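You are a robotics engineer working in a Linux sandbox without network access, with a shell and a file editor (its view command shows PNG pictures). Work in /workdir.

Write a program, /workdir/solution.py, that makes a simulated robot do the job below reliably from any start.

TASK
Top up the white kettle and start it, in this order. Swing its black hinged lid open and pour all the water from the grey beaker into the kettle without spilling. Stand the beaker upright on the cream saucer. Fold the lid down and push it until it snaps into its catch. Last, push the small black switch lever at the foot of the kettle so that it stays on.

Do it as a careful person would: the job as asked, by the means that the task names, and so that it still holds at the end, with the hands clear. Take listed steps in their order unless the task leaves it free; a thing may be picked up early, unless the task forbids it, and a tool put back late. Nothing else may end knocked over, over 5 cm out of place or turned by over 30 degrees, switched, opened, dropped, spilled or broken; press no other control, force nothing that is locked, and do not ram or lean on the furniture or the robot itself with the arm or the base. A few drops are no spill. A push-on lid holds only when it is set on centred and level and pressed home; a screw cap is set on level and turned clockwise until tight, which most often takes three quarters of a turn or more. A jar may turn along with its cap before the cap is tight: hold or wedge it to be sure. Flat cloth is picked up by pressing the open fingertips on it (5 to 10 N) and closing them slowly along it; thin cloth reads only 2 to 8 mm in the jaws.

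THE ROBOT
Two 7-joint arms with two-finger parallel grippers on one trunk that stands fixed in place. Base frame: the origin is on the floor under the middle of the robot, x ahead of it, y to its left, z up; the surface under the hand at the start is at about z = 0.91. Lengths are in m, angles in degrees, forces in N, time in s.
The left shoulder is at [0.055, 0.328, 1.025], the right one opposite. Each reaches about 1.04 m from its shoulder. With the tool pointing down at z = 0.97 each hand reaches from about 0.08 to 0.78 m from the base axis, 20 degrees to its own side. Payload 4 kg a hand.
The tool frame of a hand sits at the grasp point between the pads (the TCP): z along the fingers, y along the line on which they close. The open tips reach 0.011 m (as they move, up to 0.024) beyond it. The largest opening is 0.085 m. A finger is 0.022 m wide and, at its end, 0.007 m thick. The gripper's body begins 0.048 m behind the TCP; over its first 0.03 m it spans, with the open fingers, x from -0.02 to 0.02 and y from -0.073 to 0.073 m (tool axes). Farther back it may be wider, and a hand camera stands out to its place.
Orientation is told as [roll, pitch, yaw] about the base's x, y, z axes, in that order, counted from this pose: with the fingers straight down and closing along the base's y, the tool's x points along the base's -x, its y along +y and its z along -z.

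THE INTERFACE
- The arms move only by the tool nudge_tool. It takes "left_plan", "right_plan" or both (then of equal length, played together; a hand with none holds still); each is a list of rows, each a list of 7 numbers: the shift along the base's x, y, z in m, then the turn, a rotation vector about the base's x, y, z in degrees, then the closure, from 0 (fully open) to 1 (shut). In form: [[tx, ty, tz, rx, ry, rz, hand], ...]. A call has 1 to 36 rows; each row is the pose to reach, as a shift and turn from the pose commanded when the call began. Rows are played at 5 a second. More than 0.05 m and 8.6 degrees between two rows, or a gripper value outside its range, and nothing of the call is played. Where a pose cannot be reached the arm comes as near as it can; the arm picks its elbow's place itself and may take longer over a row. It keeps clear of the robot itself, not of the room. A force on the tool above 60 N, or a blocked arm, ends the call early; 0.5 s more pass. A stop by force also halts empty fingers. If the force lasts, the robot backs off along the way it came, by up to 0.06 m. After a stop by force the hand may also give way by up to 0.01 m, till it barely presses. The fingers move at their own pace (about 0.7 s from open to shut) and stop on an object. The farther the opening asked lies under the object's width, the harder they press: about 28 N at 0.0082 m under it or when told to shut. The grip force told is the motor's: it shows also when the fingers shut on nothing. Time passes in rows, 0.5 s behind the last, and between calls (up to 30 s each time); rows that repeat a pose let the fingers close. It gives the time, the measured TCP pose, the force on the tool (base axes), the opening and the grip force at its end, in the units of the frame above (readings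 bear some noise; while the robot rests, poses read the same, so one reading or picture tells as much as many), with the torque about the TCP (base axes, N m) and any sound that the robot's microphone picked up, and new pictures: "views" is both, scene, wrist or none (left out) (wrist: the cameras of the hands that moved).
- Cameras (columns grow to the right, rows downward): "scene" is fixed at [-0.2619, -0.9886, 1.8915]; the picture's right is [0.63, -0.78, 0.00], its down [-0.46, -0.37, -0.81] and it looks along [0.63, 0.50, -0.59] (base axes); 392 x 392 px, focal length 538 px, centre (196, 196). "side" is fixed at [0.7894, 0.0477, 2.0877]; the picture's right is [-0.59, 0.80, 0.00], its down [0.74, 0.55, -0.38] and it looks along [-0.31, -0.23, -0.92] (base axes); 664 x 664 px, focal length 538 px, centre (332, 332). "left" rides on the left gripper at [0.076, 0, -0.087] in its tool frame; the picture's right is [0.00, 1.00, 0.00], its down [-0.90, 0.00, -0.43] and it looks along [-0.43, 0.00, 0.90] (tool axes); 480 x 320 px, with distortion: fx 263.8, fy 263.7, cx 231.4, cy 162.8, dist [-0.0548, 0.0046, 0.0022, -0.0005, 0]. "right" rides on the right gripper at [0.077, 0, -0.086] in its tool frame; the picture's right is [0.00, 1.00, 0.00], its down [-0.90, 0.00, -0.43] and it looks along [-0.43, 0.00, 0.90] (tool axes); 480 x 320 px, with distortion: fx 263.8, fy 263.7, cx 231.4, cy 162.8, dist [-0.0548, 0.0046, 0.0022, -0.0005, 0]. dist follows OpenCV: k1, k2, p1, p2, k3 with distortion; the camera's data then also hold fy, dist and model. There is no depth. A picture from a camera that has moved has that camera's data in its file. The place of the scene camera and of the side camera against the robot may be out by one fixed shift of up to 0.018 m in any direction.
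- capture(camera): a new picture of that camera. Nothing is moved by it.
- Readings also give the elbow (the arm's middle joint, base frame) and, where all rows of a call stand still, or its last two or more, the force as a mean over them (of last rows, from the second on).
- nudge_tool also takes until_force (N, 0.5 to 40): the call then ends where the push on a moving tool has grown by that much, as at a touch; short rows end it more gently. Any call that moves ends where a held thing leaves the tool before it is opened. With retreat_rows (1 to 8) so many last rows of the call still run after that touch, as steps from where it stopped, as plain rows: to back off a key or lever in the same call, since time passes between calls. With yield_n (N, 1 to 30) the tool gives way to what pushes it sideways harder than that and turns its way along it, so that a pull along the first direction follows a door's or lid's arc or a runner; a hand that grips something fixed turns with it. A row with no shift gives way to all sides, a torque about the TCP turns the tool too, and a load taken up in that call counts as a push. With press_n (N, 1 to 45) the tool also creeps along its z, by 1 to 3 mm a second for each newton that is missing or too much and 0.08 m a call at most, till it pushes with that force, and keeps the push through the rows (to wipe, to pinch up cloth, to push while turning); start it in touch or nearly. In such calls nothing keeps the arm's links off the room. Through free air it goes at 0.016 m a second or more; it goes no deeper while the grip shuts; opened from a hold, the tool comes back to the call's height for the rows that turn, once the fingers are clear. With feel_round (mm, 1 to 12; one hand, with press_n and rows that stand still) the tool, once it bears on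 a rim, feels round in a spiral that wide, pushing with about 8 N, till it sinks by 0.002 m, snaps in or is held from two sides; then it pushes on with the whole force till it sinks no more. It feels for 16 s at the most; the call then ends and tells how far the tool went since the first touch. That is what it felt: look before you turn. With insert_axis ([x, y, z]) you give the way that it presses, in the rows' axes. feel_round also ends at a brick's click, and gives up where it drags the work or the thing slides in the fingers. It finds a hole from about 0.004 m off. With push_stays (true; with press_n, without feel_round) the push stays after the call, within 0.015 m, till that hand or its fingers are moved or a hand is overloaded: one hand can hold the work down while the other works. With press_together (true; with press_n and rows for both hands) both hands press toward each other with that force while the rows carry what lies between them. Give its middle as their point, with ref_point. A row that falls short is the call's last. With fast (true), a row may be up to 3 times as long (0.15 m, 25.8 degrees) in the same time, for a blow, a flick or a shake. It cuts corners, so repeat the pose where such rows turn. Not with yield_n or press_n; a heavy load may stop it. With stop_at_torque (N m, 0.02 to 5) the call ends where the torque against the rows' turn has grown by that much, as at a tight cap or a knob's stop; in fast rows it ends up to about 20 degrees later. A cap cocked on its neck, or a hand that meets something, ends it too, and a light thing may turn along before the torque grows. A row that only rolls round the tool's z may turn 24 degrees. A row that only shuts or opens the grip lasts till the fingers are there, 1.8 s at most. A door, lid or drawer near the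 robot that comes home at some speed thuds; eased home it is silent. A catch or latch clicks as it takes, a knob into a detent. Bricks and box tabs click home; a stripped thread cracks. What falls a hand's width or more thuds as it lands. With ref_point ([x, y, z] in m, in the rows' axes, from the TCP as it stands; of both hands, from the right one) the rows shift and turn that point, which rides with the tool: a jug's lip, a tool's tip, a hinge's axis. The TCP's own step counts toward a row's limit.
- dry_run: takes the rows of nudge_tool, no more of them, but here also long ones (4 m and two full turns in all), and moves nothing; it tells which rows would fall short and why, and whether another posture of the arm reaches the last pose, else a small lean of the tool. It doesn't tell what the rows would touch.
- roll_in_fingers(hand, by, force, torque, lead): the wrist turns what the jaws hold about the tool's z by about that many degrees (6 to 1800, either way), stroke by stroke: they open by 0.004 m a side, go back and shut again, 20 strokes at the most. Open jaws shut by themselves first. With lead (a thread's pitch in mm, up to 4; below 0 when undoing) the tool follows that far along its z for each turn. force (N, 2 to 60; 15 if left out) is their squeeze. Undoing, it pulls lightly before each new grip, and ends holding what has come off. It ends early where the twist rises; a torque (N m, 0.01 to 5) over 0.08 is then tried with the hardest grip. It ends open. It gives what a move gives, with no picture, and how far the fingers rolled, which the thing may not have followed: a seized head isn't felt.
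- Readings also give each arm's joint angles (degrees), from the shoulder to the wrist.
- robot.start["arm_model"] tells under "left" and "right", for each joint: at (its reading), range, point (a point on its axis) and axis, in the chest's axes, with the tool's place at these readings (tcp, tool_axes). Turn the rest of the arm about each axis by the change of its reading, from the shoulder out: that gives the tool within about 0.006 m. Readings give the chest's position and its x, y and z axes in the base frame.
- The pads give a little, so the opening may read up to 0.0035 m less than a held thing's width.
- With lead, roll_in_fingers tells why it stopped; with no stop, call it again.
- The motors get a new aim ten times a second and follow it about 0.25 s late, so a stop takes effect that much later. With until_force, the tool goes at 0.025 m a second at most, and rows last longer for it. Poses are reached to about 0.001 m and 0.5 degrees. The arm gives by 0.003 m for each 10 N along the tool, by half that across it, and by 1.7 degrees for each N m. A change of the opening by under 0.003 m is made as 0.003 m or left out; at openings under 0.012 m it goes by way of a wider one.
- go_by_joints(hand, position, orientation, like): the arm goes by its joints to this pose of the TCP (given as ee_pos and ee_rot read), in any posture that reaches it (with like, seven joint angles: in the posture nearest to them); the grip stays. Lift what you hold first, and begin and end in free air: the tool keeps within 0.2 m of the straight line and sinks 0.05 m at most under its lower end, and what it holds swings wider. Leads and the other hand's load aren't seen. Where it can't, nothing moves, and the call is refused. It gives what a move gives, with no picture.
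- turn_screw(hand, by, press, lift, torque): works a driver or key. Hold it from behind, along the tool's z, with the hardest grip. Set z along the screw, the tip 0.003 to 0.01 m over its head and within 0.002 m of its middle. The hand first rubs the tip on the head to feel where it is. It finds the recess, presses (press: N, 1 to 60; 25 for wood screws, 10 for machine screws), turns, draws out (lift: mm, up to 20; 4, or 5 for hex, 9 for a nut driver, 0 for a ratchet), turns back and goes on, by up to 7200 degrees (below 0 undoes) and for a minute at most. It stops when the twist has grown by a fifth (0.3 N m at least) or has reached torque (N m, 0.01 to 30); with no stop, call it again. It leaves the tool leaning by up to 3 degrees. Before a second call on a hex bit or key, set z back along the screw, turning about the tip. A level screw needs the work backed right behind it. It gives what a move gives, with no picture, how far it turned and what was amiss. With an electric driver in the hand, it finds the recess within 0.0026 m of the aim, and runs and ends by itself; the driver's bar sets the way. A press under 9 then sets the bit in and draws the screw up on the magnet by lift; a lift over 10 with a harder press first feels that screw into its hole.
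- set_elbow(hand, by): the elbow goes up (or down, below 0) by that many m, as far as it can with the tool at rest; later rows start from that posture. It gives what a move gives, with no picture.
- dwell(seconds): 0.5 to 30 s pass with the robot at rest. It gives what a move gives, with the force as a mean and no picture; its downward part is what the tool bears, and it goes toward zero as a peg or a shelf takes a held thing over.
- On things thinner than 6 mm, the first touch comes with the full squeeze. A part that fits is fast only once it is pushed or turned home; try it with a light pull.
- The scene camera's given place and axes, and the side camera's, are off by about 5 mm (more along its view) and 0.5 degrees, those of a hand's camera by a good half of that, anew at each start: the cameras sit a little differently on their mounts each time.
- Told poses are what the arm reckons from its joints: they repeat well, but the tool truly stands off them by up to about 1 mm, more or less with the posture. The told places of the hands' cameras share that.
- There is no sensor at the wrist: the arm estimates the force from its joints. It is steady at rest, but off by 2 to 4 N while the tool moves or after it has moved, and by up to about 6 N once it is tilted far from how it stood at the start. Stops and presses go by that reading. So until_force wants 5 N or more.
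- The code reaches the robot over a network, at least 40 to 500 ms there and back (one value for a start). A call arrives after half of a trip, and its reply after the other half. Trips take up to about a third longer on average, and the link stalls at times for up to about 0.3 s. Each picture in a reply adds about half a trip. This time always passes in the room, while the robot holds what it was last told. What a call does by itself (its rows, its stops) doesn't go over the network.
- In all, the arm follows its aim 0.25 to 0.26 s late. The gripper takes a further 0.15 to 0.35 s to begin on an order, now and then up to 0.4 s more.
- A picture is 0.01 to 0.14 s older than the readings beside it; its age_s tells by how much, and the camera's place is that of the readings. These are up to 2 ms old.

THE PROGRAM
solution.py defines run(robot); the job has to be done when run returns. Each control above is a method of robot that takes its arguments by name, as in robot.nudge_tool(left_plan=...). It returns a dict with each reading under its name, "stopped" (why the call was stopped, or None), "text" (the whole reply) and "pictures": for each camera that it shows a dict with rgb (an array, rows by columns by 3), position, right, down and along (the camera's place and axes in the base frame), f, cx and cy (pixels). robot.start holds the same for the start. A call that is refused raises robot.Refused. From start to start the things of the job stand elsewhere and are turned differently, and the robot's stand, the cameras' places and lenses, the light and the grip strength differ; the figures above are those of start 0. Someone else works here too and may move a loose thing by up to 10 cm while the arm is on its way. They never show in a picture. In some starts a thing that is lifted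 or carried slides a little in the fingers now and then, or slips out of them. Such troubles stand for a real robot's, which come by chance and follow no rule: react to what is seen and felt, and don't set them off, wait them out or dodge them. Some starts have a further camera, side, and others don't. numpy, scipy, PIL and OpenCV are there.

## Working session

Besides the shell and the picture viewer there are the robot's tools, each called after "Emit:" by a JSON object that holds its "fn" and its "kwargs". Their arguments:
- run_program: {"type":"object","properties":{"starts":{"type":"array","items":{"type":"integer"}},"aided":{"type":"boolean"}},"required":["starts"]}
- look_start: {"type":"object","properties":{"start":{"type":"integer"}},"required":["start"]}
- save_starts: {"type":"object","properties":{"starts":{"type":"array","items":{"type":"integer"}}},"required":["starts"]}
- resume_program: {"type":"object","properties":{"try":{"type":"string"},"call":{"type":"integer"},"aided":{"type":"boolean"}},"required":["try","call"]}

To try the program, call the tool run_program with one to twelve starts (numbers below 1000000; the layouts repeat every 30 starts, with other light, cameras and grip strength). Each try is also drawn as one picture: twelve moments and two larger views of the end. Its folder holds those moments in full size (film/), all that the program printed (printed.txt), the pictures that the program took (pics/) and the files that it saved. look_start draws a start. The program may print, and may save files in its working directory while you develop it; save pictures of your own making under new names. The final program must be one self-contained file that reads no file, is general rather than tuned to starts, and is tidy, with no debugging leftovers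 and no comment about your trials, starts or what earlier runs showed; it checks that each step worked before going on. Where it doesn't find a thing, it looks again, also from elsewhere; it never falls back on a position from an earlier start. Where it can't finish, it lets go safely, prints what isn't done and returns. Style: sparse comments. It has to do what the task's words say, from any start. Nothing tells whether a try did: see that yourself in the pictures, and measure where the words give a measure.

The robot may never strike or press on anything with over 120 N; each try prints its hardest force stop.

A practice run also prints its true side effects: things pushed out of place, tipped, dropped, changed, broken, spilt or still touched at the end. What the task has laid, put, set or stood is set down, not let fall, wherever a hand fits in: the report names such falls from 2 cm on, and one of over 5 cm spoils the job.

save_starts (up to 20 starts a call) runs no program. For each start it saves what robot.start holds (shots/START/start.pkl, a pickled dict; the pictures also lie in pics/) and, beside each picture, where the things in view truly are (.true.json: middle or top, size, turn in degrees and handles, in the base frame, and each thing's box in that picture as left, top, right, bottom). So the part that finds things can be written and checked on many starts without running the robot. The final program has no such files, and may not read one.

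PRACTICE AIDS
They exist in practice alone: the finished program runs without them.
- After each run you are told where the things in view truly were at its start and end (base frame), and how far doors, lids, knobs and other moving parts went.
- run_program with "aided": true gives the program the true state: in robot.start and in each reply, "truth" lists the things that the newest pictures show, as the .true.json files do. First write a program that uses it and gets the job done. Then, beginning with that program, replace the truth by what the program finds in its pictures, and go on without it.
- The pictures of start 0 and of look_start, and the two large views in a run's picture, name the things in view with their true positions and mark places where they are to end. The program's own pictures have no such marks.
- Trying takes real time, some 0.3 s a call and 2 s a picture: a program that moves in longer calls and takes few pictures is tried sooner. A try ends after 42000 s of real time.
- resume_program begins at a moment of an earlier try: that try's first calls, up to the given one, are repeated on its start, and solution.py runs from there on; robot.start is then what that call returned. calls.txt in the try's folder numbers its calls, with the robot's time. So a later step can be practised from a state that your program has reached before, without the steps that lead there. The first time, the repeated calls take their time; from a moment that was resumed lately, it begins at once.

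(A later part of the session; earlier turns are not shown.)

Emit:
{"fn": "run_program", "kwargs": {"starts": [1,3,9,14,17,24,29,15], "aided": true}}

```text
start 1: the program ran to its end; ended at 146 s after 73 calls; force stops 0; side effects: pot tipped; pot on the floor; spilled 149 ml or g; pot was dropped, not set down; something was spilt; picture: runs/009_start1/film.png
truly, at the start (base frame, m): kettle lid middle [0.796, -0.492, 1.125], turned to -0.0 degrees (shut 0.0, open 82.0); ceramic beaker middle [0.59, -0.443, 0.958], turned -58.0 degrees; kettle middle [0.775, -0.512, 1.024], turned -135.0 degrees; saucer middle [0.603, -0.227, 0.92], turned 55.0 degrees; kettle switch middle [0.69, -0.46, 0.948], turned to 0.0 degrees (shut 0.0, open 14.0); handkerchief middle [0.349, 0.467, 0.88], its own corners [[0.355, 0.331, 0.88], [0.483, 0.468, 0.88], [0.345, 0.596, 0.881], [0.218, 0.459, 0.881]], 100% lying open; linen napkin middle [0.548, 0.265, 0.88], its own corners [[0.548, 0.067, 0.88], [0.746, 0.265, 0.88], [0.548, 0.463, 0.88], [0.35, 0.265, 0.88]], 100% lying open; ironing board middle [0.562, 0.251, 0.439], turned 135.0 degrees; top drawer middle [0.589, -0.423, 0.78], slid to 0.0 (shut 0.0, open 0.475)
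truly, at the end (base frame, m): kettle lid middle [0.794, -0.495, 1.125], turned to -0.0 degrees (shut 0.0, open 82.0); ceramic beaker middle [0.541, -0.125, 0.036], turned -37.0 degrees; kettle middle [0.773, -0.514, 1.024], turned -135.0 degrees; saucer middle [0.603, -0.227, 0.92], turned 55.0 degrees; kettle switch middle [0.689, -0.463, 0.939], turned to 14.0 degrees (shut 0.0, open 14.0); handkerchief middle [0.349, 0.467, 0.88], its own corners [[0.355, 0.331, 0.88], [0.483, 0.468, 0.88], [0.345, 0.596, 0.881], [0.218, 0.459, 0.881]], 100% lying open; lid middle [0.686, -0.686, 1.12], turned -135.0 degrees; linen napkin middle [0.548, 0.265, 0.88], its own corners [[0.548, 0.067, 0.88], [0.746, 0.265, 0.88], [0.548, 0.463, 0.88], [0.35, 0.265, 0.88]], 100% lying open; water bottle middle [0.686, -0.686, 1.016], turned -135.0 degrees; tea box middle [0.691, -0.617, 1.473], turned -138.0 degrees; tea box middle [0.791, -0.516, 1.473], turned -135.0 degrees; kettle base middle [0.793, -0.491, 0.921], turned -134.0 degrees; ironing board middle [0.562, 0.251, 0.439], turned 135.0 degrees; tea box middle [0.59, -0.717, 1.473], turned -136.0 degrees; tea box middle [0.89, -0.417, 1.473], turned -134.0 degrees; top drawer middle [0.589, -0.423, 0.78], slid to 0.0 (shut 0.0, open 0.475)
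truly, parts that move: kettle lid turns from 0 (shut) to 82 (open) degrees: -0 at the start, -0 to 0.1 on the way, -0 at the end; kettle switch turns from 0 (shut) to 14 (open) degrees: 0 at the start, 0 to 14 on the way, 14 at the end; top drawer slides from 0 (shut) to 475 (open) mm: 0 at the start, 0 to 0 on the way, 0 at the end; second drawer slides from 0 (shut) to 475 (open) mm: 0 at the start, 0 to 0 on the way, 0 at the end; iron heat dial turns from 0 (shut) to 270 (open) degrees: 0 at the start, 0 to 0 on the way, 0 at the end; tap spout turns from 0 (shut) to 60 (open) degrees: 0 at the start, 0 to 0 on the way, 0 at the end
.0 kyaw -135.0 sw 0.0 w 0.0853 inhand  tilt 0   
at t 51.0 lid -0.0 kyaw -135.0 sw 0.0 w 0.0853 inhand  tilt 0   
grip t 53.5 lid -0.0 kyaw -135.0 sw 0.0 w 0.0719 inhand [-13.208   1.024  10.221] tilt 0   
raise t 55.7 lid -0.0 kyaw -135.0 sw 0.0 w 0.0719 inhand [-13.822   1.67   10.556] tilt 0  ceramic beaker moved [-1.  0. 14.]  
lift t 58.6 lid -0.0 kyaw -135.0 sw 0.0 w 0.0719 inhand [-14.07    1.556  10.511] tilt 0  ceramic beaker moved [ 1. -1. 91.]  
front t 62.6 lid -0.0 kyaw -135.0 sw 0.0 w 0.0719 inhand [-142.897  154.221   42.951] tilt 0   
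ready t 65.8 lid 0.0 kyaw -135.0 sw 0.0 w 0.0719 inhand [-211.561  138.31   -76.025] tilt 0   
untilt t 69.0 lid -0.0 kyaw -135.0 sw 0.0 w 0.0719 inhand [-144.237  151.825   43.212] tilt 0   
over t 74.4 lid -0.0 kyaw -135.0 sw 0.0 w 0.0719 inhand [-15.32    1.032   8.471] tilt 4  ceramic beaker moved [-53. 357. 112.]  
touch t 81.0 lid -0.0 kyaw -135.0 sw 0.0 w 0.0719 inhand [-15.454   0.826   8.009] tilt 4  ceramic beaker moved [ -1.  -1. -90.]  
away t 88.0 lid -0.0 kyaw -135.0 sw 0.0 w 0.0853 inhand  tilt 88  ceramic beaker moved [    5.   -37. -1049.]  
   lid cost 0.12 worst 0.88 joint range {'yaw': 0.837, 'pitch': 45.0} [ -90   75 -127  118  -63  -48   43]
REPOST True 94.14062667016005 [ -0. -66.  79.  -0. -49.  94.   7.]
far2 t 92.7 lid -0.0 kyaw -135.0 sw 0.0 w 0.0853 inhand  tilt 88   
preknob2 t 95.3 lid -0.0 kyaw -135.0 sw 0.0 w 0.0505 inhand  tilt 88   
lid3 t 105.3 lid -0.0 kyaw -135.0 sw 0.0 w 0.0 inhand  tilt 88   
rel t 110.4 lid -0.0 kyaw -135.0 sw 0.0 w 0.0499 inhand  tilt 88   
press t 118.7 lid -0.0 kyaw -135.0 sw 0.0 w 0.0 inhand  tilt 88  stopped in row 15 (right hand): the force on the tool changed by as much as was asked; the commanded pose now lies on the row's line, as far along as the tool got stopped in row 15 (right hand): the force on the tool changed by as much as was asked; the commanded pose now lies on the row's line, as far along as the tool got
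closed t 124.3 lid -0.0 kyaw -135.0 sw 0.0 w 0.0847 inhand  tilt 88   
   lever cost 0.22 worst 0.56 lever {'yaw': 26.0, 'pitch': 49.0, 'roll': -0.213} [ -72    9  -76   89 -151  -52  149]
far3 t 129.2 lid -0.0 kyaw -135.0 sw 0.0 w 0.0847 inhand  tilt 88   
prelever t 132.3 lid -0.0 kyaw -135.0 sw 0.0 w 0.0 inhand  tilt 88   
lever t 139.7 lid -0.0 kyaw -135.0 sw 14.0 w 0.0 inhand  tilt 88   heard: click
on t 142.1 lid -0.0 kyaw -135.0 sw 14.0 w 0.0 inhand  tilt 88   
end t 145.1 lid -0.0 kyaw -135.0 sw 14.0 w 0.0 inhand  tilt 88

start 3: the program ran to its end; ended at 153 s after 74 calls; force stops 0; side effects: pot tipped; pot on the floor; spilled 148 ml or g; pot was dropped, not set down; something was spilt; picture: runs/009_start3/film.png
truly, at the start (base frame, m): kettle lid middle [0.76, -0.527, 1.125], turned to -0.0 degrees (shut 0.0, open 82.0); ceramic beaker middle [0.4, -0.373, 0.958], turned 15.0 degrees; kettle middle [0.74, -0.547, 1.024], turned -135.0 degrees; saucer middle [0.554, -0.238, 0.92], turned 40.0 degrees; kettle switch middle [0.655, -0.496, 0.948], turned to 0.0 degrees (shut 0.0, open 14.0); handkerchief middle [0.314, 0.431, 0.88], its own corners [[0.32, 0.295, 0.88], [0.447, 0.433, 0.88], [0.31, 0.561, 0.881], [0.183, 0.424, 0.881]], 100% lying open; linen napkin middle [0.513, 0.23, 0.88], its own corners [[0.513, 0.032, 0.88], [0.711, 0.23, 0.88], [0.513, 0.428, 0.88], [0.315, 0.23, 0.88]], 100% lying open; ironing board middle [0.527, 0.216, 0.439], turned 135.0 degrees; top drawer middle [0.554, -0.459, 0.78], slid to 0.0 (shut 0.0, open 0.475); iron plug middle [0.805, 0.239, 1.08], turned -45.0 degrees
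truly, at the end (base frame, m): kettle lid middle [0.749, -0.523, 1.125], turned to -0.0 degrees (shut 0.0, open 82.0); ceramic beaker middle [0.979, -0.027, 0.036], turned 177.0 degrees; kettle middle [0.73, -0.543, 1.024], turned -132.0 degrees; saucer middle [0.554, -0.238, 0.92], turned 40.0 degrees; kettle switch middle [0.644, -0.497, 0.939], turned to 14.0 degrees (shut 0.0, open 14.0); handkerchief middle [0.314, 0.431, 0.88], its own corners [[0.32, 0.295, 0.88], [0.447, 0.433, 0.88], [0.31, 0.561, 0.881], [0.183, 0.424, 0.881]], 100% lying open; lid middle [0.651, -0.721, 1.12], turned -135.0 degrees; linen napkin middle [0.513, 0.23, 0.88], its own corners [[0.513, 0.032, 0.88], [0.711, 0.23, 0.88], [0.513, 0.428, 0.88], [0.315, 0.23, 0.88]], 100% lying open; water bottle middle [0.651, -0.721, 1.016], turned -135.0 degrees; tea box middle [0.655, -0.652, 1.473], turned -138.0 degrees; kettle base middle [0.756, -0.522, 0.921], turned -135.0 degrees; tea box middle [0.756, -0.552, 1.473], turned -135.0 degrees; ironing board middle [0.527, 0.216, 0.439], turned 135.0 degrees; top drawer middle [0.554, -0.459, 0.78], slid to 0.0 (shut 0.0, open 0.475); tea box middle [0.855, -0.452, 1.473], turned -134.0 degrees; kettle plug middle [0.932, -0.607, 1.1], turned -135.0 degrees
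truly, parts that move: kettle lid turns from 0 (shut) to 82 (open) degrees: -0 at the start, -0 to 0.1 on the way, -0 at the end; kettle switch turns from 0 (shut) to 14 (open) degrees: 0 at the start, 0 to 14 on the way, 14 at the end; top drawer slides from 0 (shut) to 475 (open) mm: 0 at the start, 0 to 0 on the way, 0 at the end; second drawer slides from 0 (shut) to 475 (open) mm: 0 at the start, 0 to 0 on the way, 0 at the end; iron heat dial turns from 0 (shut) to 270 (open) degrees: 0 at the start, 0 to 0 on the way, 0 at the end
016] tilt 0   
raise t 57.4 lid -0.0 kyaw -132.0 sw 0.0 w 0.0721 inhand [-15.971   0.127   8.631] tilt 0  ceramic beaker moved [ 0.  0. 14.]  
lift t 60.3 lid -0.0 kyaw -132.0 sw 0.0 w 0.0721 inhand [-15.437   0.162   8.028] tilt 0  ceramic beaker moved [-1.  0. 91.]  
front t 65.2 lid -0.0 kyaw -132.0 sw 0.0 w 0.0717 inhand [-221.688  193.464 -129.502] tilt 0   
ready t 68.2 lid -0.0 kyaw -132.0 sw 0.0 w 0.0717 inhand [-267.314  204.889 -259.523] tilt 0   
untilt t 71.3 lid -0.0 kyaw -132.0 sw 0.0 w 0.0717 inhand [-222.843  194.157 -125.496] tilt 0   
over t 75.0 lid -0.0 kyaw -132.0 sw 0.0 w 0.0717 inhand [-181.497  365.276  -60.711] tilt 0   right hand out of reach, approached as far as the arm can: row 9 (row 9: joint 4 at its end (1 is at the shoulder); short by 0.006 m and 1.0 degrees)
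touch t 88.2 lid -0.0 kyaw -132.0 sw 0.0 w 0.0717 inhand [-16.36    0.242   8.119] tilt 0  ceramic beaker moved [393.  -1.  44.]  
away t 92.8 lid -0.0 kyaw -132.0 sw 0.0 w 0.0853 inhand  tilt 88  ceramic beaker moved [  187.   347. -1071.]  right hand out of reach, approached as far as the arm can: row 6 (row 6: joint 4 at its end (1 is at the shoulder); short by 0.016 m and 0.0 degrees)
   lid cost 0.73 worst 0.32 swing {'yaw': -0.871, 'pitch': 15.0} [-115  -40  -63  132 -140   45   29]
far2 t 102.8 lid -0.0 kyaw -132.0 sw 0.0 w 0.0853 inhand  tilt 88   
preknob2 t 105.4 lid -0.0 kyaw -132.0 sw 0.0 w 0.05 inhand  tilt 88   
lid3 t 115.1 lid -0.0 kyaw -132.0 sw 0.0 w 0.0 inhand  tilt 88   
rel t 119.7 lid -0.0 kyaw -132.0 sw 0.0 w 0.0496 inhand  tilt 88   
press t 127.5 lid -0.0 kyaw -132.0 sw 0.0 w 0.0 inhand  tilt 88  stopped in row 14 (right hand): the force on the tool changed by as much as was asked; the commanded pose now lies on the row's line, as far along as the tool got stopped in row 14 (right hand): the force on the tool changed by as much as was asked; the commanded pose now lies on the row's line, as far along as the tool got
closed t 133.1 lid -0.0 kyaw -132.0 sw 0.0 w 0.0853 inhand  tilt 88   
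   lever cost 0.21 worst 0.57 lever {'yaw': 31.0, 'pitch': 47.0, 'roll': 0.037} [-125  -29  -61   97  -60   71   57]
far3 t 137.6 lid -0.0 kyaw -132.0 sw 0.0 w 0.0853 inhand  tilt 88   
prelever t 140.4 lid -0.0 kyaw -132.0 sw 0.0 w 0.0 inhand  tilt 88   
lever t 147.6 lid -0.0 kyaw -132.0 sw 14.0 w 0.0 inhand  tilt 88   heard: click
on t 149.9 lid -0.0 kyaw -132.0 sw 14.0 w 0.0 inhand  tilt 88   
end t 152.8 lid -0.0 kyaw -132.0 sw 14.0 w 0.0 inhand  tilt 88

start 9: the program ran to its end; ended at 156 s after 75 calls; force stops 0; side effects: none; picture: runs/009_start9/film.png
truly, at the start (base frame, m): kettle lid middle [0.796, -0.492, 1.125], turned to -0.0 degrees (shut 0.0, open 82.0); ceramic beaker middle [0.608, -0.611, 0.958], turned 152.0 degrees; kettle middle [0.775, -0.512, 1.024], turned -135.0 degrees; saucer middle [0.544, -0.389, 0.92], turned -54.0 degrees; kettle switch middle [0.69, -0.46, 0.948], turned to 0.0 degrees (shut 0.0, open 14.0); handkerchief middle [0.349, 0.467, 0.88], its own corners [[0.355, 0.331, 0.88], [0.483, 0.468, 0.88], [0.345, 0.596, 0.881], [0.218, 0.459, 0.881]], 100% lying open; linen napkin middle [0.548, 0.265, 0.88], its own corners [[0.548, 0.067, 0.88], [0.746, 0.265, 0.88], [0.548, 0.463, 0.88], [0.35, 0.265, 0.88]], 100% lying open; ironing board middle [0.562, 0.251, 0.439], turned 135.0 degrees; top drawer middle [0.589, -0.423, 0.78], slid to 0.0 (shut 0.0, open 0.475)
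truly, at the end (base frame, m): kettle lid middle [0.793, -0.495, 1.125], turned to -0.0 degrees (shut 0.0, open 82.0); ceramic beaker middle [0.621, -0.603, 0.958], turned 158.0 degrees; kettle middle [0.773, -0.515, 1.024], turned -134.0 degrees; saucer middle [0.544, -0.389, 0.92], turned -54.0 degrees; kettle switch middle [0.688, -0.464, 0.939], turned to 14.0 degrees (shut 0.0, open 14.0); handkerchief middle [0.349, 0.467, 0.88], its own corners [[0.355, 0.331, 0.88], [0.483, 0.468, 0.88], [0.345, 0.596, 0.881], [0.218, 0.459, 0.881]], 100% lying open; lid middle [0.686, -0.686, 1.12], turned -135.0 degrees; linen napkin middle [0.548, 0.265, 0.88], its own corners [[0.548, 0.067, 0.88], [0.746, 0.265, 0.88], [0.548, 0.463, 0.88], [0.35, 0.265, 0.88]], 100% lying open; water bottle middle [0.686, -0.686, 1.016], turned -135.0 degrees; tea box middle [0.691, -0.617, 1.473], turned -138.0 degrees; tea box middle [0.791, -0.516, 1.473], turned -135.0 degrees; kettle base middle [0.798, -0.489, 0.921], turned -135.0 degrees; ironing board middle [0.562, 0.251, 0.439], turned 135.0 degrees; tea box middle [0.59, -0.717, 1.473], turned -136.0 degrees; tea box middle [0.89, -0.417, 1.473], turned -134.0 degrees; top drawer middle [0.589, -0.423, 0.78], slid to 0.0 (shut 0.0, open 0.475)
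truly, parts that move: kettle lid turns from 0 (shut) to 82 (open) degrees: -0 at the start, -0 to 82 on the way, -0 at the end; kettle switch turns from 0 (shut) to 14 (open) degrees: 0 at the start, 0 to 14 on the way, 14 at the end; top drawer slides from 0 (shut) to 475 (open) mm: 0 at the start, 0 to 0 on the way, 0 at the end; tap spout turns from 0 (shut) to 60 (open) degrees: 0 at the start, 0 to 0 on the way, 0 at the end; second drawer slides from 0 (shut) to 475 (open) mm: 0 at the start, 0 to 0 on the way, 0 at the end; iron heat dial turns from 0 (shut) to 270 (open) degrees: 0 at the start, 0 to 0 on the way, 0 at the end
  tilt 0  ceramic beaker moved [ 13.   8. -14.] stopped in row 8 (right hand): the held thing left the tool; the commanded pose is now the measured one stopped in row 8 (right hand): the held thing left the tool; the commanded pose is now the measured one
front t 69.5 lid 82.0 kyaw -135.0 sw 0.0 w 0.0 inhand  tilt 0   
ready t 73.1 lid 82.0 kyaw -135.0 sw 0.0 w 0.0 inhand  tilt 0   
untilt t 76.6 lid 82.0 kyaw -135.0 sw 0.0 w 0.0 inhand  tilt 0   
over t 80.3 lid 82.0 kyaw -135.0 sw 0.0 w 0.0 inhand  tilt 0   right hand out of reach, approached as far as the arm can: row 8 (row 8: joint 4 at its end (1 is at the shoulder); short by 0.021 m and 3.0 degrees)
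touch t 84.9 lid 82.0 kyaw -135.0 sw 0.0 w 0.0 inhand  tilt 0   right hand out of reach, approached as far as the arm can: row 8 (row 8: joint 4 at its end (1 is at the shoulder); short by 0.003 m and 1.0 degrees)
away t 89.3 lid 82.0 kyaw -135.0 sw 0.0 w 0.0853 inhand  tilt 0   right hand out of reach, approached as far as the arm can: row 2 (row 2: joint 4 at its end (1 is at the shoulder); short by 0.007 m and 1.0 degrees)
   lid cost 0.02 worst 0.98 joint range {'yaw': -2.0, 'pitch': 30.0} [-135  -47  -60  125 -125   74   10]
far2 t 97.5 lid 82.0 kyaw -135.0 sw 0.0 w 0.0853 inhand  tilt 0   
preknob2 t 100.3 lid 82.0 kyaw -135.0 sw 0.0 w 0.0505 inhand  tilt 0   
lid3 t 110.8 lid 6.0 kyaw -134.0 sw 0.0 w 0.0232 inhand  tilt 0  kettle moved [-1. -2.  2.]  
rel t 116.8 lid 2.9 kyaw -134.0 sw 0.0 w 0.0499 inhand  tilt 0   
press t 124.6 lid 2.6 kyaw -134.0 sw 0.0 w 0.0 inhand  tilt 0  stopped in row 12 (right hand): the force on the tool changed by as much as was asked; the commanded pose now lies on the row's line, as far along as the tool got stopped in row 12 (right hand): the force on the tool changed by as much as was asked; the commanded pose now lies on the row's line, as far along as the tool got
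press t 128.5 lid -0.0 kyaw -134.0 sw 0.0 w 0.0 inhand  tilt 0   heard: click
closed t 134.3 lid -0.0 kyaw -134.0 sw 0.0 w 0.0853 inhand  tilt 0   
   lever cost 0.21 worst 0.57 lever {'yaw': 27.0, 'pitch': 48.0, 'roll': -0.035} [-128  -39  -62   91  -64   75   44]
far3 t 139.4 lid -0.0 kyaw -134.0 sw 0.0 w 0.0853 inhand  tilt 0   
prelever t 142.5 lid -0.0 kyaw -134.0 sw 0.0 w 0.0 inhand  tilt 0   
lever t 149.9 lid -0.0 kyaw -134.0 sw 14.0 w 0.0 inhand  tilt 0   heard: click
on t 152.4 lid -0.0 kyaw -134.0 sw 14.0 w 0.0 inhand  tilt 0   
end t 155.6 lid -0.0 kyaw -134.0 sw 14.0 w 0.0 inhand  tilt 0

start 14: the program ran to its end; ended at 138 s after 75 calls; force stops 0; side effects: none; picture: runs/009_start14/film.png
truly, at the start (base frame, m): kettle lid middle [0.76, -0.527, 1.125], turned to -0.0 degrees (shut 0.0, open 82.0); ceramic beaker middle [0.377, -0.336, 0.958], turned 16.0 degrees; kettle middle [0.74, -0.547, 1.024], turned -135.0 degrees; saucer middle [0.51, -0.457, 0.92], turned -25.0 degrees; kettle switch middle [0.655, -0.496, 0.948], turned to 0.0 degrees (shut 0.0, open 14.0); handkerchief middle [0.314, 0.431, 0.88], its own corners [[0.32, 0.295, 0.88], [0.447, 0.433, 0.88], [0.31, 0.561, 0.881], [0.183, 0.424, 0.881]], 100% lying open; linen napkin middle [0.513, 0.23, 0.88], its own corners [[0.513, 0.032, 0.88], [0.711, 0.23, 0.88], [0.513, 0.428, 0.88], [0.315, 0.23, 0.88]], 100% lying open; ironing board middle [0.527, 0.216, 0.439], turned 135.0 degrees; top drawer middle [0.554, -0.459, 0.78], slid to 0.0 (shut 0.0, open 0.475)
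truly, at the end (base frame, m): kettle lid middle [0.76, -0.528, 1.125], turned to -0.0 degrees (shut 0.0, open 82.0); ceramic beaker middle [0.51, -0.457, 0.964], turned -113.0 degrees; kettle middle [0.74, -0.547, 1.024], turned -135.0 degrees; saucer middle [0.51, -0.457, 0.92], turned -25.0 degrees; kettle switch middle [0.656, -0.495, 0.939], turned to 14.0 degrees (shut 0.0, open 14.0); handkerchief middle [0.314, 0.431, 0.88], its own corners [[0.32, 0.295, 0.88], [0.447, 0.433, 0.88], [0.31, 0.561, 0.881], [0.183, 0.424, 0.881]], 100% lying open; linen napkin middle [0.513, 0.23, 0.88], its own corners [[0.513, 0.032, 0.88], [0.711, 0.23, 0.88], [0.513, 0.428, 0.88], [0.315, 0.23, 0.88]], 100% lying open; lid middle [0.651, -0.721, 1.12], turned -135.0 degrees; tea box middle [0.756, -0.552, 1.473], turned -135.0 degrees; tea box middle [0.655, -0.652, 1.473], turned -138.0 degrees; kettle base middle [0.762, -0.525, 0.921], turned -135.0 degrees; tea box middle [0.855, -0.452, 1.473], turned -134.0 degrees; water bottle middle [0.651, -0.721, 1.016], turned -135.0 degrees; ironing board middle [0.527, 0.216, 0.439], turned 135.0 degrees; kettle plug middle [0.932, -0.607, 1.1], turned -135.0 degrees; tea box middle [0.555, -0.752, 1.473], turned -136.0 degrees
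truly, parts that move: kettle lid turns from 0 (shut) to 82 (open) degrees: -0 at the start, -0 to 81.9 on the way, -0 at the end; kettle switch turns from 0 (shut) to 14 (open) degrees: 0 at the start, 0 to 14 on the way, 14 at the end; top drawer slides from 0 (shut) to 475 (open) mm: 0 at the start, 0 to 0 on the way, 0 at the end; second drawer slides from 0 (shut) to 475 (open) mm: 0 at the start, 0 to 0 on the way, 0 at the end
[ 98. -99.   1.]  
untilt t 69.7 lid 81.9 kyaw -135.0 sw 0.0 w 0.0709 inhand [-14.725  -0.047   9.254] tilt 0  ceramic beaker moved [-99. 100.  -1.]  
over t 73.6 lid 81.9 kyaw -135.0 sw 0.0 w 0.0709 inhand [-15.142   0.34    8.695] tilt 0  ceramic beaker moved [-179.  -77. -146.]  
touch t 78.6 lid 81.9 kyaw -135.0 sw 0.0 w 0.0709 inhand [-14.195   0.593   8.942] tilt 0  ceramic beaker moved [  0.   0. -82.] stopped in row 11 (right hand): the force on the tool changed by as much as was asked; the commanded pose now lies on the row's line, as far along as the tool got stopped in row 11 (right hand): the force on the tool changed by as much as was asked; the commanded pose now lies on the row's line, as far along as the tool got
away t 84.4 lid 81.9 kyaw -135.0 sw 0.0 w 0.0851 inhand  tilt 0   
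   lid cost 0.02 worst 0.98 joint range {'yaw': -6.0, 'pitch': 31.0} [ 88 -60  48 125 -64 -68  20]
far2 t 89.8 lid 81.9 kyaw -135.0 sw 0.0 w 0.0851 inhand  tilt 0   
preknob2 t 91.9 lid 81.9 kyaw -135.0 sw 0.0 w 0.05 inhand  tilt 0   
lid3 t 101.3 lid 6.4 kyaw -135.0 sw 0.0 w 0.0236 inhand  tilt 0   
rel t 106.8 lid 2.9 kyaw -135.0 sw 0.0 w 0.0496 inhand  tilt 0   
press t 113.3 lid 2.6 kyaw -135.0 sw 0.0 w 0.0 inhand  tilt 0  stopped in row 12 (right hand): the force on the tool changed by as much as was asked; the commanded pose now lies on the row's line, as far along as the tool got stopped in row 12 (right hand): the force on the tool changed by as much as was asked; the commanded pose now lies on the row's line, as far along as the tool got
press t 116.9 lid -0.0 kyaw -135.0 sw 0.0 w 0.0 inhand  tilt 0  stopped in row 14 (right hand): the force on the tool changed by as much as was asked; the commanded pose now lies on the row's line, as far along as the tool got heard: click | stopped in row 14 (right hand): the force on the tool changed by as much as was asked; the commanded pose now lies on the row's line, as far along as the tool got
closed t 121.5 lid -0.0 kyaw -135.0 sw 0.0 w 0.0847 inhand  tilt 0   
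   lever cost 0.39 worst 0.51 lever {'yaw': -7.0, 'pitch': 58.0, 'roll': 0.137} [ 142  -28  107   65 -121  -96  108]
far3 t 124.7 lid -0.0 kyaw -135.0 sw 0.0 w 0.0847 inhand  tilt 0   
prelever t 127.2 lid -0.0 kyaw -135.0 sw 0.0 w 0.0 inhand  tilt 0   
lever t 133.5 lid -0.0 kyaw -135.0 sw 14.0 w 0.0 inhand  tilt 0   heard: click
on t 135.4 lid -0.0 kyaw -135.0 sw 14.0 w 0.0 inhand  tilt 0   
end t 137.8 lid -0.0 kyaw -135.0 sw 14.0 w 0.0 inhand  tilt 0

start 17: the program ran to its end; ended at 128 s after 73 calls; force stops 0; side effects: none; picture: runs/009_start17/film.png
truly, at the start (base frame, m): kettle lid middle [0.96, 0.265, 1.125], turned to -0.0 degrees (shut 0.0, open 82.0); ceramic beaker middle [0.776, 0.032, 0.958], turned -161.0 degrees; kettle middle [0.96, 0.237, 1.024], turned -90.0 degrees; saucer middle [0.635, 0.232, 0.92], turned -110.0 degrees; kettle switch middle [0.863, 0.213, 0.948], turned to 0.0 degrees (shut 0.0, open 14.0); linen napkin middle [0.25, 0.625, 0.88], its own corners [[0.39, 0.485, 0.88], [0.39, 0.765, 0.88], [0.11, 0.765, 0.88], [0.11, 0.485, 0.88]], 100% lying open; iron heat dial middle [0.635, 0.625, 0.958], turned to 0.0 degrees (shut 0.0, open 270.0); ironing board middle [0.27, 0.625, 0.439], turned 180.0 degrees
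truly, at the end (base frame, m): kettle lid middle [0.96, 0.265, 1.125], turned to -0.0 degrees (shut 0.0, open 82.0); ceramic beaker middle [0.634, 0.232, 0.964], turned -154.0 degrees; kettle middle [0.958, 0.237, 1.024], turned -91.0 degrees; saucer middle [0.635, 0.232, 0.92], turned -110.0 degrees; kettle switch middle [0.862, 0.216, 0.939], turned to 14.0 degrees (shut 0.0, open 14.0); lid middle [1.02, 0.05, 1.12], turned -90.0 degrees; water bottle middle [1.02, 0.05, 1.016], turned -90.0 degrees; tea box middle [0.974, 0.102, 1.473], turned -93.0 degrees; tea box middle [0.974, 0.244, 1.473], turned -90.0 degrees; kettle base middle [0.961, 0.267, 0.921], turned -90.0 degrees; tea box middle [0.974, -0.04, 1.473], turned -91.0 degrees; tea box middle [0.975, 0.385, 1.473], turned -89.0 degrees; top drawer middle [0.766, 0.167, 0.78], slid to 0.0 (shut 0.0, open 0.475); kettle plug middle [1.138, 0.33, 1.1], turned -90.0 degrees; kettle cord middle [1.101, 0.312, 0.961]
truly, parts that move: kettle lid turns from 0 (shut) to 82 (open) degrees: -0 at the start, -0 to 0.1 on the way, -0 at the end; kettle switch turns from 0 (shut) to 14 (open) degrees: 0 at the start, 0 to 14 on the way, 14 at the end; iron heat dial turns from 0 (shut) to 270 (open) degrees: 0 at the start, 0 to 0 on the way, 0 at the end; top drawer slides from 0 (shut) to 475 (open) mm: 0 at the start, 0 to 0 on the way, 0 at the end; tap spout turns from 0 (shut) to 60 (open) degrees: 0 at the start, 0 to 0 on the way, 0 at the end; second drawer slides from 0 (shut) to 475 (open) mm: 0 at the start, 0 to 0 on the way, 0 at the end
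    0.109   8.247] tilt 0  ceramic beaker moved [ 0.  0. 14.]  
lift t 52.7 lid -0.0 kyaw -91.0 sw 0.0 w 0.0714 inhand [-14.257  -0.529   8.451] tilt 0  ceramic beaker moved [-1.  0. 92.]  
front t 57.1 lid -0.0 kyaw -91.0 sw 0.0 w 0.0714 inhand [-14.344   0.206   8.833] tilt 0  ceramic beaker moved [ 27. 288. 134.]  
ready t 59.8 lid -0.0 kyaw -91.0 sw 0.0 w 0.0714 inhand [-14.779  -0.188   7.608] tilt 3  ceramic beaker moved [137.  -1.   1.]  
untilt t 62.4 lid -0.0 kyaw -91.0 sw 0.0 w 0.0714 inhand [-14.989  -0.058   7.04 ] tilt 3  ceramic beaker moved [-140.   -1.   -2.]  
over t 66.2 lid -0.0 kyaw -91.0 sw 0.0 w 0.0714 inhand [-15.252  -0.085   7.507] tilt 3  ceramic beaker moved [-163.  -87. -152.]  
touch t 71.2 lid -0.0 kyaw -91.0 sw 0.0 w 0.0714 inhand [-15.135   0.185   7.246] tilt 3  ceramic beaker moved [ -1.   1. -80.] stopped in row 11 (left hand): the force on the tool changed by as much as was asked; the commanded pose now lies on the row's line, as far along as the tool got stopped in row 11 (left hand): the force on the tool changed by as much as was asked; the commanded pose now lies on the row's line, as far along as the tool got
away t 77.2 lid -0.0 kyaw -91.0 sw 0.0 w 0.0847 inhand  tilt 0   
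   lid cost 0.01 worst 1.00 other arm {'yaw': 5.0, 'pitch': 30.0} [ 28  49 -23  60 111  78 -26]
far2 t 83.9 lid -0.0 kyaw -91.0 sw 0.0 w 0.0847 inhand  tilt 0   
preknob2 t 86.0 lid -0.0 kyaw -91.0 sw 0.0 w 0.0502 inhand  tilt 0   
lid3 t 94.7 lid -0.0 kyaw -91.0 sw 0.0 w 0.0 inhand  tilt 0   
rel t 98.9 lid -0.0 kyaw -91.0 sw 0.0 w 0.0498 inhand  tilt 0   
press t 106.4 lid -0.0 kyaw -91.0 sw 0.0 w 0.0 inhand  tilt 0  stopped in row 16 (left hand): the force on the tool changed by as much as was asked; the commanded pose now lies on the row's line, as far along as the tool got stopped in row 16 (left hand): the force on the tool changed by as much as was asked; the commanded pose now lies on the row's line, as far along as the tool got
closed t 111.0 lid -0.0 kyaw -91.0 sw 0.0 w 0.0851 inhand  tilt 0   
   lever cost 0.21 worst 0.56 lever {'yaw': 29.0, 'pitch': 49.0, 'roll': 0.043} [ 16  48 -52  28  77  93 -59]
far3 t 114.7 lid -0.0 kyaw -91.0 sw 0.0 w 0.0851 inhand  tilt 0   
prelever t 117.1 lid -0.0 kyaw -91.0 sw 0.0 w 0.0 inhand  tilt 0   
lever t 123.5 lid -0.0 kyaw -91.0 sw 14.0 w 0.0 inhand  tilt 0   heard: click
on t 125.4 lid -0.0 kyaw -91.0 sw 14.0 w 0.0 inhand  tilt 0   
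end t 127.8 lid -0.0 kyaw -91.0 sw 14.0 w 0.0 inhand  tilt 0

start 24: the program ran to its end; ended at 159 s after 73 calls; force stops 0; side effects: none; picture: runs/009_start24/film.png
truly, at the start (base frame, m): kettle lid middle [0.796, -0.492, 1.125], turned to -0.0 degrees (shut 0.0, open 82.0); ceramic beaker middle [0.536, -0.3, 0.958], turned 136.0 degrees; kettle middle [0.775, -0.512, 1.024], turned -135.0 degrees; saucer middle [0.679, -0.352, 0.92], turned 44.0 degrees; kettle switch middle [0.69, -0.46, 0.948], turned to 0.0 degrees (shut 0.0, open 14.0); handkerchief middle [0.349, 0.467, 0.88], its own corners [[0.355, 0.331, 0.88], [0.483, 0.468, 0.88], [0.345, 0.596, 0.881], [0.218, 0.459, 0.881]], 100% lying open; linen napkin middle [0.548, 0.265, 0.88], its own corners [[0.548, 0.067, 0.88], [0.746, 0.265, 0.88], [0.548, 0.463, 0.88], [0.35, 0.265, 0.88]], 100% lying open; ironing board middle [0.562, 0.251, 0.439], turned 135.0 degrees; top drawer middle [0.589, -0.423, 0.78], slid to 0.0 (shut 0.0, open 0.475)
truly, at the end (base frame, m): kettle lid middle [0.794, -0.492, 1.125], turned to -0.0 degrees (shut 0.0, open 82.0); ceramic beaker middle [0.679, -0.352, 0.964], turned 137.0 degrees; kettle middle [0.775, -0.513, 1.024], turned -131.0 degrees; saucer middle [0.679, -0.352, 0.92], turned 44.0 degrees; kettle switch middle [0.688, -0.468, 0.939], turned to 14.0 degrees (shut 0.0, open 14.0); lid middle [0.686, -0.686, 1.12], turned -135.0 degrees; handkerchief middle [0.349, 0.467, 0.88], its own corners [[0.355, 0.331, 0.88], [0.483, 0.468, 0.88], [0.345, 0.596, 0.881], [0.218, 0.459, 0.881]], 100% lying open; linen napkin middle [0.548, 0.265, 0.88], its own corners [[0.548, 0.067, 0.88], [0.746, 0.265, 0.88], [0.548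, 0.463, 0.88], [0.35, 0.265, 0.88]], 100% lying open; water bottle middle [0.686, -0.686, 1.016], turned -135.0 degrees; tea box middle [0.691, -0.617, 1.473], turned -138.0 degrees; tea box middle [0.791, -0.516, 1.473], turned -135.0 degrees; kettle base middle [0.798, -0.489, 0.921], turned -135.0 degrees; tea box middle [0.59, -0.717, 1.473], turned -136.0 degrees; ironing board middle [0.562, 0.251, 0.439], turned 135.0 degrees; top drawer middle [0.589, -0.423, 0.78], slid to 0.0 (shut 0.0, open 0.475); kettle plug middle [0.967, -0.571, 1.1], turned -135.0 degrees
truly, parts that move: kettle lid turns from 0 (shut) to 82 (open) degrees: -0 at the start, -0 to 0.1 on the way, -0 at the end; kettle switch turns from 0 (shut) to 14 (open) degrees: 0 at the start, 0 to 14 on the way, 14 at the end; top drawer slides from 0 (shut) to 475 (open) mm: 0 at the start, 0 to 0 on the way, 0 at the end; iron heat dial turns from 0 (shut) to 270 (open) degrees: 0 at the start, 0 to 0 on the way, 0 at the end; second drawer slides from 0 (shut) to 475 (open) mm: 0 at the start, 0 to 0 on the way, 0 at the end
mic beaker moved [ 0.  0. 15.]  
lift t 68.0 lid -0.0 kyaw -131.0 sw 0.0 w 0.0708 inhand [-12.965   0.273   9.807] tilt 0  ceramic beaker moved [ 0.  0. 91.]  
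front t 72.3 lid -0.0 kyaw -131.0 sw 0.0 w 0.0708 inhand [-14.171  -0.389   8.862] tilt 0  ceramic beaker moved [180. -50. 140.]  
ready t 75.8 lid -0.0 kyaw -131.0 sw 0.0 w 0.0708 inhand [-13.635  -0.079   9.543] tilt 0  ceramic beaker moved [105. -93.   0.]  
untilt t 79.2 lid -0.0 kyaw -131.0 sw 0.0 w 0.0708 inhand [-13.736  -0.18   10.017] tilt 0  ceramic beaker moved [-105.   92.    1.]  
over t 83.4 lid -0.0 kyaw -131.0 sw 0.0 w 0.0708 inhand [-13.637  -0.008  10.02 ] tilt 0  ceramic beaker moved [ -37.   -1. -159.]  
touch t 89.6 lid -0.0 kyaw -131.0 sw 0.0 w 0.0708 inhand [-13.204   0.323  10.179] tilt 0  ceramic beaker moved [  0.   0. -82.] stopped in row 12 (right hand): the force on the tool changed by as much as was asked; the commanded pose now lies on the row's line, as far along as the tool got stopped in row 12 (right hand): the force on the tool changed by as much as was asked; the commanded pose now lies on the row's line, as far along as the tool got
away t 96.5 lid -0.0 kyaw -131.0 sw 0.0 w 0.0852 inhand  tilt 0   
   lid cost 0.03 worst 0.97 reach {'yaw': -4.0, 'pitch': 34.0} [  28   -6   60  123 -127   29   54]
far2 t 105.3 lid -0.0 kyaw -131.0 sw 0.0 w 0.0852 inhand  tilt 0   
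preknob2 t 108.0 lid -0.0 kyaw -131.0 sw 0.0 w 0.0504 inhand  tilt 0   
lid3 t 117.9 lid -0.0 kyaw -131.0 sw 0.0 w 0.0 inhand  tilt 0   
rel t 123.4 lid -0.0 kyaw -131.0 sw 0.0 w 0.0499 inhand  tilt 0   
press t 131.6 lid -0.0 kyaw -131.0 sw 0.0 w 0.0 inhand  tilt 0  stopped in row 14 (right hand): the force on the tool changed by as much as was asked; the commanded pose now lies on the row's line, as far along as the tool got stopped in row 14 (right hand): the force on the tool changed by as much as was asked; the commanded pose now lies on the row's line, as far along as the tool got
closed t 137.2 lid -0.0 kyaw -131.0 sw 0.0 w 0.0852 inhand  tilt 0   
   lever cost 0.23 worst 0.57 lever {'yaw': 42.0, 'pitch': 47.0, 'roll': -0.266} [ 12   0  39  94 -25  48  38]
far3 t 142.6 lid -0.0 kyaw -131.0 sw 0.0 w 0.0852 inhand  tilt 0   
prelever t 145.8 lid -0.0 kyaw -131.0 sw 0.0 w 0.0 inhand  tilt 0   
lever t 153.2 lid -0.0 kyaw -131.0 sw 14.0 w 0.0 inhand  tilt 0   heard: click
on t 155.7 lid -0.0 kyaw -131.0 sw 14.0 w 0.0 inhand  tilt 0   
end t 158.8 lid -0.0 kyaw -131.0 sw 14.0 w 0.0 inhand  tilt 0

start 29: the program ran to its end; ended at 136 s after 75 calls; force stops 0; side effects: pot was dropped, not set down; picture: runs/009_start29/film.png
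truly, at the start (base frame, m): kettle lid middle [0.76, -0.527, 1.125], turned to -0.0 degrees (shut 0.0, open 82.0); ceramic beaker middle [0.541, -0.268, 0.958], turned 40.0 degrees; kettle middle [0.74, -0.547, 1.024], turned -135.0 degrees; saucer middle [0.66, -0.363, 0.92], turned 54.0 degrees; kettle switch middle [0.655, -0.496, 0.948], turned to 0.0 degrees (shut 0.0, open 14.0); handkerchief middle [0.314, 0.431, 0.88], its own corners [[0.32, 0.295, 0.88], [0.447, 0.433, 0.88], [0.31, 0.561, 0.881], [0.183, 0.424, 0.881]], 100% lying open; linen napkin middle [0.513, 0.23, 0.88], its own corners [[0.513, 0.032, 0.88], [0.711, 0.23, 0.88], [0.513, 0.428, 0.88], [0.315, 0.23, 0.88]], 100% lying open; ironing board middle [0.527, 0.216, 0.439], turned 135.0 degrees; top drawer middle [0.554, -0.459, 0.78], slid to 0.0 (shut 0.0, open 0.475); iron plug middle [0.805, 0.239, 1.08], turned -45.0 degrees
truly, at the end (base frame, m): kettle lid middle [0.76, -0.524, 1.125], turned to -0.0 degrees (shut 0.0, open 82.0); ceramic beaker middle [0.753, -0.527, 0.99], turned -136.0 degrees; kettle middle [0.751, -0.55, 1.024], turned -109.0 degrees; saucer middle [0.66, -0.363, 0.92], turned 54.0 degrees; kettle switch middle [0.653, -0.542, 0.939], turned to 14.0 degrees (shut 0.0, open 14.0); lid middle [0.651, -0.721, 1.12], turned -135.0 degrees; handkerchief middle [0.314, 0.431, 0.88], its own corners [[0.32, 0.295, 0.88], [0.447, 0.433, 0.88], [0.31, 0.561, 0.881], [0.183, 0.424, 0.881]], 100% lying open; water bottle middle [0.651, -0.721, 1.016], turned -135.0 degrees; linen napkin middle [0.513, 0.23, 0.88], its own corners [[0.513, 0.032, 0.88], [0.711, 0.23, 0.88], [0.513, 0.428, 0.88], [0.315, 0.23, 0.88]], 100% lying open; tea box middle [0.655, -0.652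, 1.473], turned -138.0 degrees; tea box middle [0.555, -0.752, 1.473], turned -136.0 degrees; tea box middle [0.756, -0.552, 1.473], turned -135.0 degrees; kettle base middle [0.762, -0.524, 0.921], turned -134.0 degrees; ironing board middle [0.527, 0.216, 0.439], turned 135.0 degrees; kettle plug middle [0.932, -0.607, 1.1], turned -135.0 degrees; tap spout middle [0.382, -0.946, 1.182], turned to 0.0 degrees (shut 0.0, open 60.0)
truly, parts that move: kettle lid turns from 0 (shut) to 82 (open) degrees: -0 at the start, -0 to 82 on the way, -0 at the end; kettle switch turns from 0 (shut) to 14 (open) degrees: 0 at the start, 0 to 14 on the way, 14 at the end; top drawer slides from 0 (shut) to 475 (open) mm: 0 at the start, 0 to 0 on the way, 0 at the end; second drawer slides from 0 (shut) to 475 (open) mm: 0 at the start, 0 to 0 on the way, 0 at the end; iron heat dial turns from 0 (shut) to 270 (open) degrees: 0 at the start, 0 to 0 on the way, 0 at the end; tap spout turns from 0 (shut) to 60 (open) degrees: 0 at the start, 0 to 0 on the way, 0 at the end
4  -70.336] tilt 0   
over t 70.4 lid 82.0 kyaw -122.0 sw 0.0 w 0.0719 inhand [-276.815   94.033 -189.23 ] tilt 0  kettle moved [ -2. -12.   3.]  
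touch t 74.8 lid 82.0 kyaw -110.0 sw 0.0 w 0.0686 inhand  tilt 3  kettle moved [ 6.  3. -2.] ceramic beaker moved [ 178. -258.  106.] stopped in row 6 (right hand): the force on the tool changed by as much as was asked; the commanded pose now lies on the row's line, as far along as the tool got stopped in row 6 (right hand): the force on the tool changed by as much as was asked; the commanded pose now lies on the row's line, as far along as the tool got
away t 80.4 lid 81.8 kyaw -110.0 sw 0.0 w 0.0851 inhand  tilt 3  kettle moved [ 3.  1. -1.]  heard: thud
   lid cost 0.09 worst 0.81 shelf {'yaw': -9.0, 'pitch': 23.0} [   9   30   96  107 -108   93   17]
far2 t 86.3 lid 81.8 kyaw -110.0 sw 0.0 w 0.0851 inhand  tilt 3  ceramic beaker moved [  35.  -16. -180.]  
preknob2 t 88.3 lid 81.8 kyaw -110.0 sw 0.0 w 0.0505 inhand  tilt 3   
lid3 t 97.6 lid 8.9 kyaw -109.0 sw 0.0 w 0.0238 inhand  tilt 3  kettle moved [4. 6. 0.]  
rel t 103.1 lid 2.9 kyaw -109.0 sw 0.0 w 0.0495 inhand  tilt 3   
press t 109.5 lid 2.5 kyaw -109.0 sw 0.0 w 0.0 inhand  tilt 3  stopped in row 11 (right hand): the force on the tool changed by as much as was asked; the commanded pose now lies on the row's line, as far along as the tool got stopped in row 11 (right hand): the force on the tool changed by as much as was asked; the commanded pose now lies on the row's line, as far along as the tool got
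press t 112.8 lid -0.0 kyaw -109.0 sw 0.0 w 0.0 inhand  tilt 3  stopped in row 13 (right hand): the force on the tool changed by as much as was asked; the commanded pose now lies on the row's line, as far along as the tool got heard: click | stopped in row 13 (right hand): the force on the tool changed by as much as was asked; the commanded pose now lies on the row's line, as far along as the tool got
closed t 117.5 lid -0.0 kyaw -109.0 sw 0.0 w 0.0848 inhand  tilt 3   
   lever cost 0.22 worst 0.56 lever {'yaw': 30.0, 'pitch': 48.0, 'roll': -0.177} [ 85 -15 118  83 -19  61  53]
far3 t 122.6 lid -0.0 kyaw -109.0 sw 0.0 w 0.0848 inhand  tilt 4  ceramic beaker moved [ 0. 14.  1.]  
prelever t 125.0 lid -0.0 kyaw -109.0 sw 0.0 w 0.0 inhand  tilt 4   
lever t 131.6 lid -0.0 kyaw -109.0 sw 14.0 w 0.0 inhand  tilt 4   heard: click
on t 133.4 lid -0.0 kyaw -109.0 sw 14.0 w 0.0 inhand  tilt 5   
end t 135.8 lid -0.0 kyaw -109.0 sw 14.0 w 0.0 inhand  tilt 4

start 15: the program ran to its end; ended at 141 s after 74 calls; force stops 0; side effects: pot tipped; pot on the floor; spilled 148 ml or g; pot was dropped, not set down; something was spilt; picture: runs/009_start15/film.png
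truly, at the start (base frame, m): kettle lid middle [0.866, -0.492, 1.125], turned to -0.0 degrees (shut 0.0, open 82.0); ceramic beaker middle [0.67, -0.636, 0.958], turned -130.0 degrees; kettle middle [0.846, -0.512, 1.024], turned -135.0 degrees; saucer middle [0.581, -0.278, 0.92], turned -180.0 degrees; kettle switch middle [0.761, -0.46, 0.948], turned to 0.0 degrees (shut 0.0, open 14.0); handkerchief middle [0.42, 0.467, 0.88], its own corners [[0.426, 0.331, 0.88], [0.553, 0.468, 0.88], [0.416, 0.596, 0.881], [0.289, 0.459, 0.881]], 100% lying open; linen napkin middle [0.619, 0.265, 0.88], its own corners [[0.619, 0.067, 0.88], [0.817, 0.265, 0.88], [0.619, 0.463, 0.88], [0.421, 0.265, 0.88]], 100% lying open; ironing board middle [0.633, 0.251, 0.439], turned 135.0 degrees
truly, at the end (base frame, m): kettle lid middle [0.863, -0.496, 1.125], turned to -0.0 degrees (shut 0.0, open 82.0); ceramic beaker middle [0.258, 0.256, 0.036], turned -149.0 degrees; kettle middle [0.845, -0.518, 1.024], turned -130.0 degrees; saucer middle [0.581, -0.278, 0.92], turned -180.0 degrees; kettle switch middle [0.756, -0.474, 0.939], turned to 14.0 degrees (shut 0.0, open 14.0); lid middle [0.757, -0.686, 1.12], turned -135.0 degrees; handkerchief middle [0.42, 0.467, 0.88], its own corners [[0.426, 0.331, 0.88], [0.553, 0.468, 0.88], [0.416, 0.596, 0.881], [0.289, 0.459, 0.881]], 100% lying open; water bottle middle [0.757, -0.686, 1.016], turned -135.0 degrees; tea box middle [0.761, -0.617, 1.473], turned -138.0 degrees; linen napkin middle [0.619, 0.265, 0.88], its own corners [[0.619, 0.067, 0.88], [0.817, 0.265, 0.88], [0.619, 0.463, 0.88], [0.421, 0.265, 0.88]], 100% lying open; tea box middle [0.862, -0.516, 1.473], turned -135.0 degrees; kettle base middle [0.868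, -0.49, 0.921], turned -135.0 degrees; ironing board middle [0.633, 0.251, 0.439], turned 135.0 degrees; top drawer middle [0.66, -0.423, 0.78], slid to 0.0 (shut 0.0, open 0.475); kettle plug middle [1.038, -0.571, 1.1], turned -135.0 degrees; tea box middle [0.961, -0.417, 1.473], turned -134.0 degrees
truly, parts that move: kettle lid turns from 0 (shut) to 82 (open) degrees: -0 at the start, -0 to 2.9 on the way, -0 at the end; kettle switch turns from 0 (shut) to 14 (open) degrees: 0 at the start, 0 to 14 on the way, 14 at the end; tap spout turns from 0 (shut) to 60 (open) degrees: 0 at the start, 0 to 0 on the way, 0 at the end; tap lever turns from 0 (shut) to 40 (open) degrees: 0 at the start, 0 to 0 on the way, 0 at the end; top drawer slides from 0 (shut) to 475 (open) mm: 0 at the start, 0 to 0 on the way, 0 at the end; second drawer slides from 0 (shut) to 475 (open) mm: 0 at the start, 0 to 0 on the way, 0 at the end
0.366  10.264] tilt 0   
raise t 53.9 lid 2.9 kyaw -130.0 sw 0.0 w 0.0719 inhand [-13.228  -0.279  10.533] tilt 0  ceramic beaker moved [ 0.  0. 14.]  
lift t 56.3 lid 2.9 kyaw -130.0 sw 0.0 w 0.0719 inhand [-12.666  -0.25   11.337] tilt 0  ceramic beaker moved [ 1.  0. 92.]  
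front t 61.0 lid 2.9 kyaw -130.0 sw 0.0 w 0.0716 inhand [-123.075  296.488  117.338] tilt 0   
ready t 64.0 lid 2.9 kyaw -130.0 sw 0.0 w 0.0716 inhand [-190.929  265.534   -1.846] tilt 0   
untilt t 66.8 lid 2.9 kyaw -130.0 sw 0.0 w 0.0716 inhand [-125.725  296.074  116.915] tilt 0   
over t 73.2 lid 2.9 kyaw -130.0 sw 0.0 w 0.0716 inhand [-12.844  -0.301  11.241] tilt 1  ceramic beaker moved [-312.  559.  130.]  
touch t 79.0 lid 2.9 kyaw -130.0 sw 0.0 w 0.0716 inhand [-12.566  -0.259  10.664] tilt 0  ceramic beaker moved [  0.  -1. -88.]  
away t 85.0 lid 2.9 kyaw -130.0 sw 0.0 w 0.0848 inhand  tilt 88  ceramic beaker moved [ -101.   334. -1070.]  
   lid cost 0.47 worst 0.50 straight wrist {'yaw': 27.0, 'pitch': 36.0} [ 105  -45  132  121 -134   67  120]
refused it found no way there; nothing moved
REPOST False 85.894414416443 [ 33.  86.  43. -13.  73.  25. -56.]
far2 t 85.0 lid 2.9 kyaw -130.0 sw 0.0 w 0.0848 inhand  tilt 88   
preknob2 t 88.2 lid 2.9 kyaw -130.0 sw 0.0 w 0.0502 inhand  tilt 88   right hand out of reach, approached as far as the arm can: row 2 (row 2: the arm would meet the robot's body; short by 0.011 m and 2.0 degrees)
lid3 t 108.5 lid 0.9 kyaw -130.0 sw 0.0 w 0.0 inhand  tilt 88   
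rel t 112.8 lid -0.0 kyaw -130.0 sw 0.0 w 0.0505 inhand  tilt 88   
press t 119.8 lid -0.0 kyaw -130.0 sw 0.0 w 0.0 inhand  tilt 88  stopped in row 14 (right hand): the force on the tool changed by as much as was asked; the commanded pose now lies on the row's line, as far along as the tool got stopped in row 14 (right hand): the force on the tool changed by as much as was asked; the commanded pose now lies on the row's line, as far along as the tool got
closed t 124.6 lid -0.0 kyaw -130.0 sw 0.0 w 0.0851 inhand  tilt 88   
   lever cost 0.21 worst 0.56 lever {'yaw': 30.0, 'pitch': 48.0, 'roll': 0.076} [ 109  -31   86   84 -127  -61  147]
far3 t 127.0 lid -0.0 kyaw -130.0 sw 0.0 w 0.0851 inhand  tilt 88   
prelever t 129.5 lid -0.0 kyaw -130.0 sw 0.0 w 0.0 inhand  tilt 88   
lever t 136.1 lid -0.0 kyaw -130.0 sw 14.0 w 0.0 inhand  tilt 88   heard: click
on t 138.0 lid -0.0 kyaw -130.0 sw 14.0 w 0.0 inhand  tilt 88   
end t 140.4 lid -0.0 kyaw -130.0 sw 14.0 w 0.0 inhand  tilt 88
```

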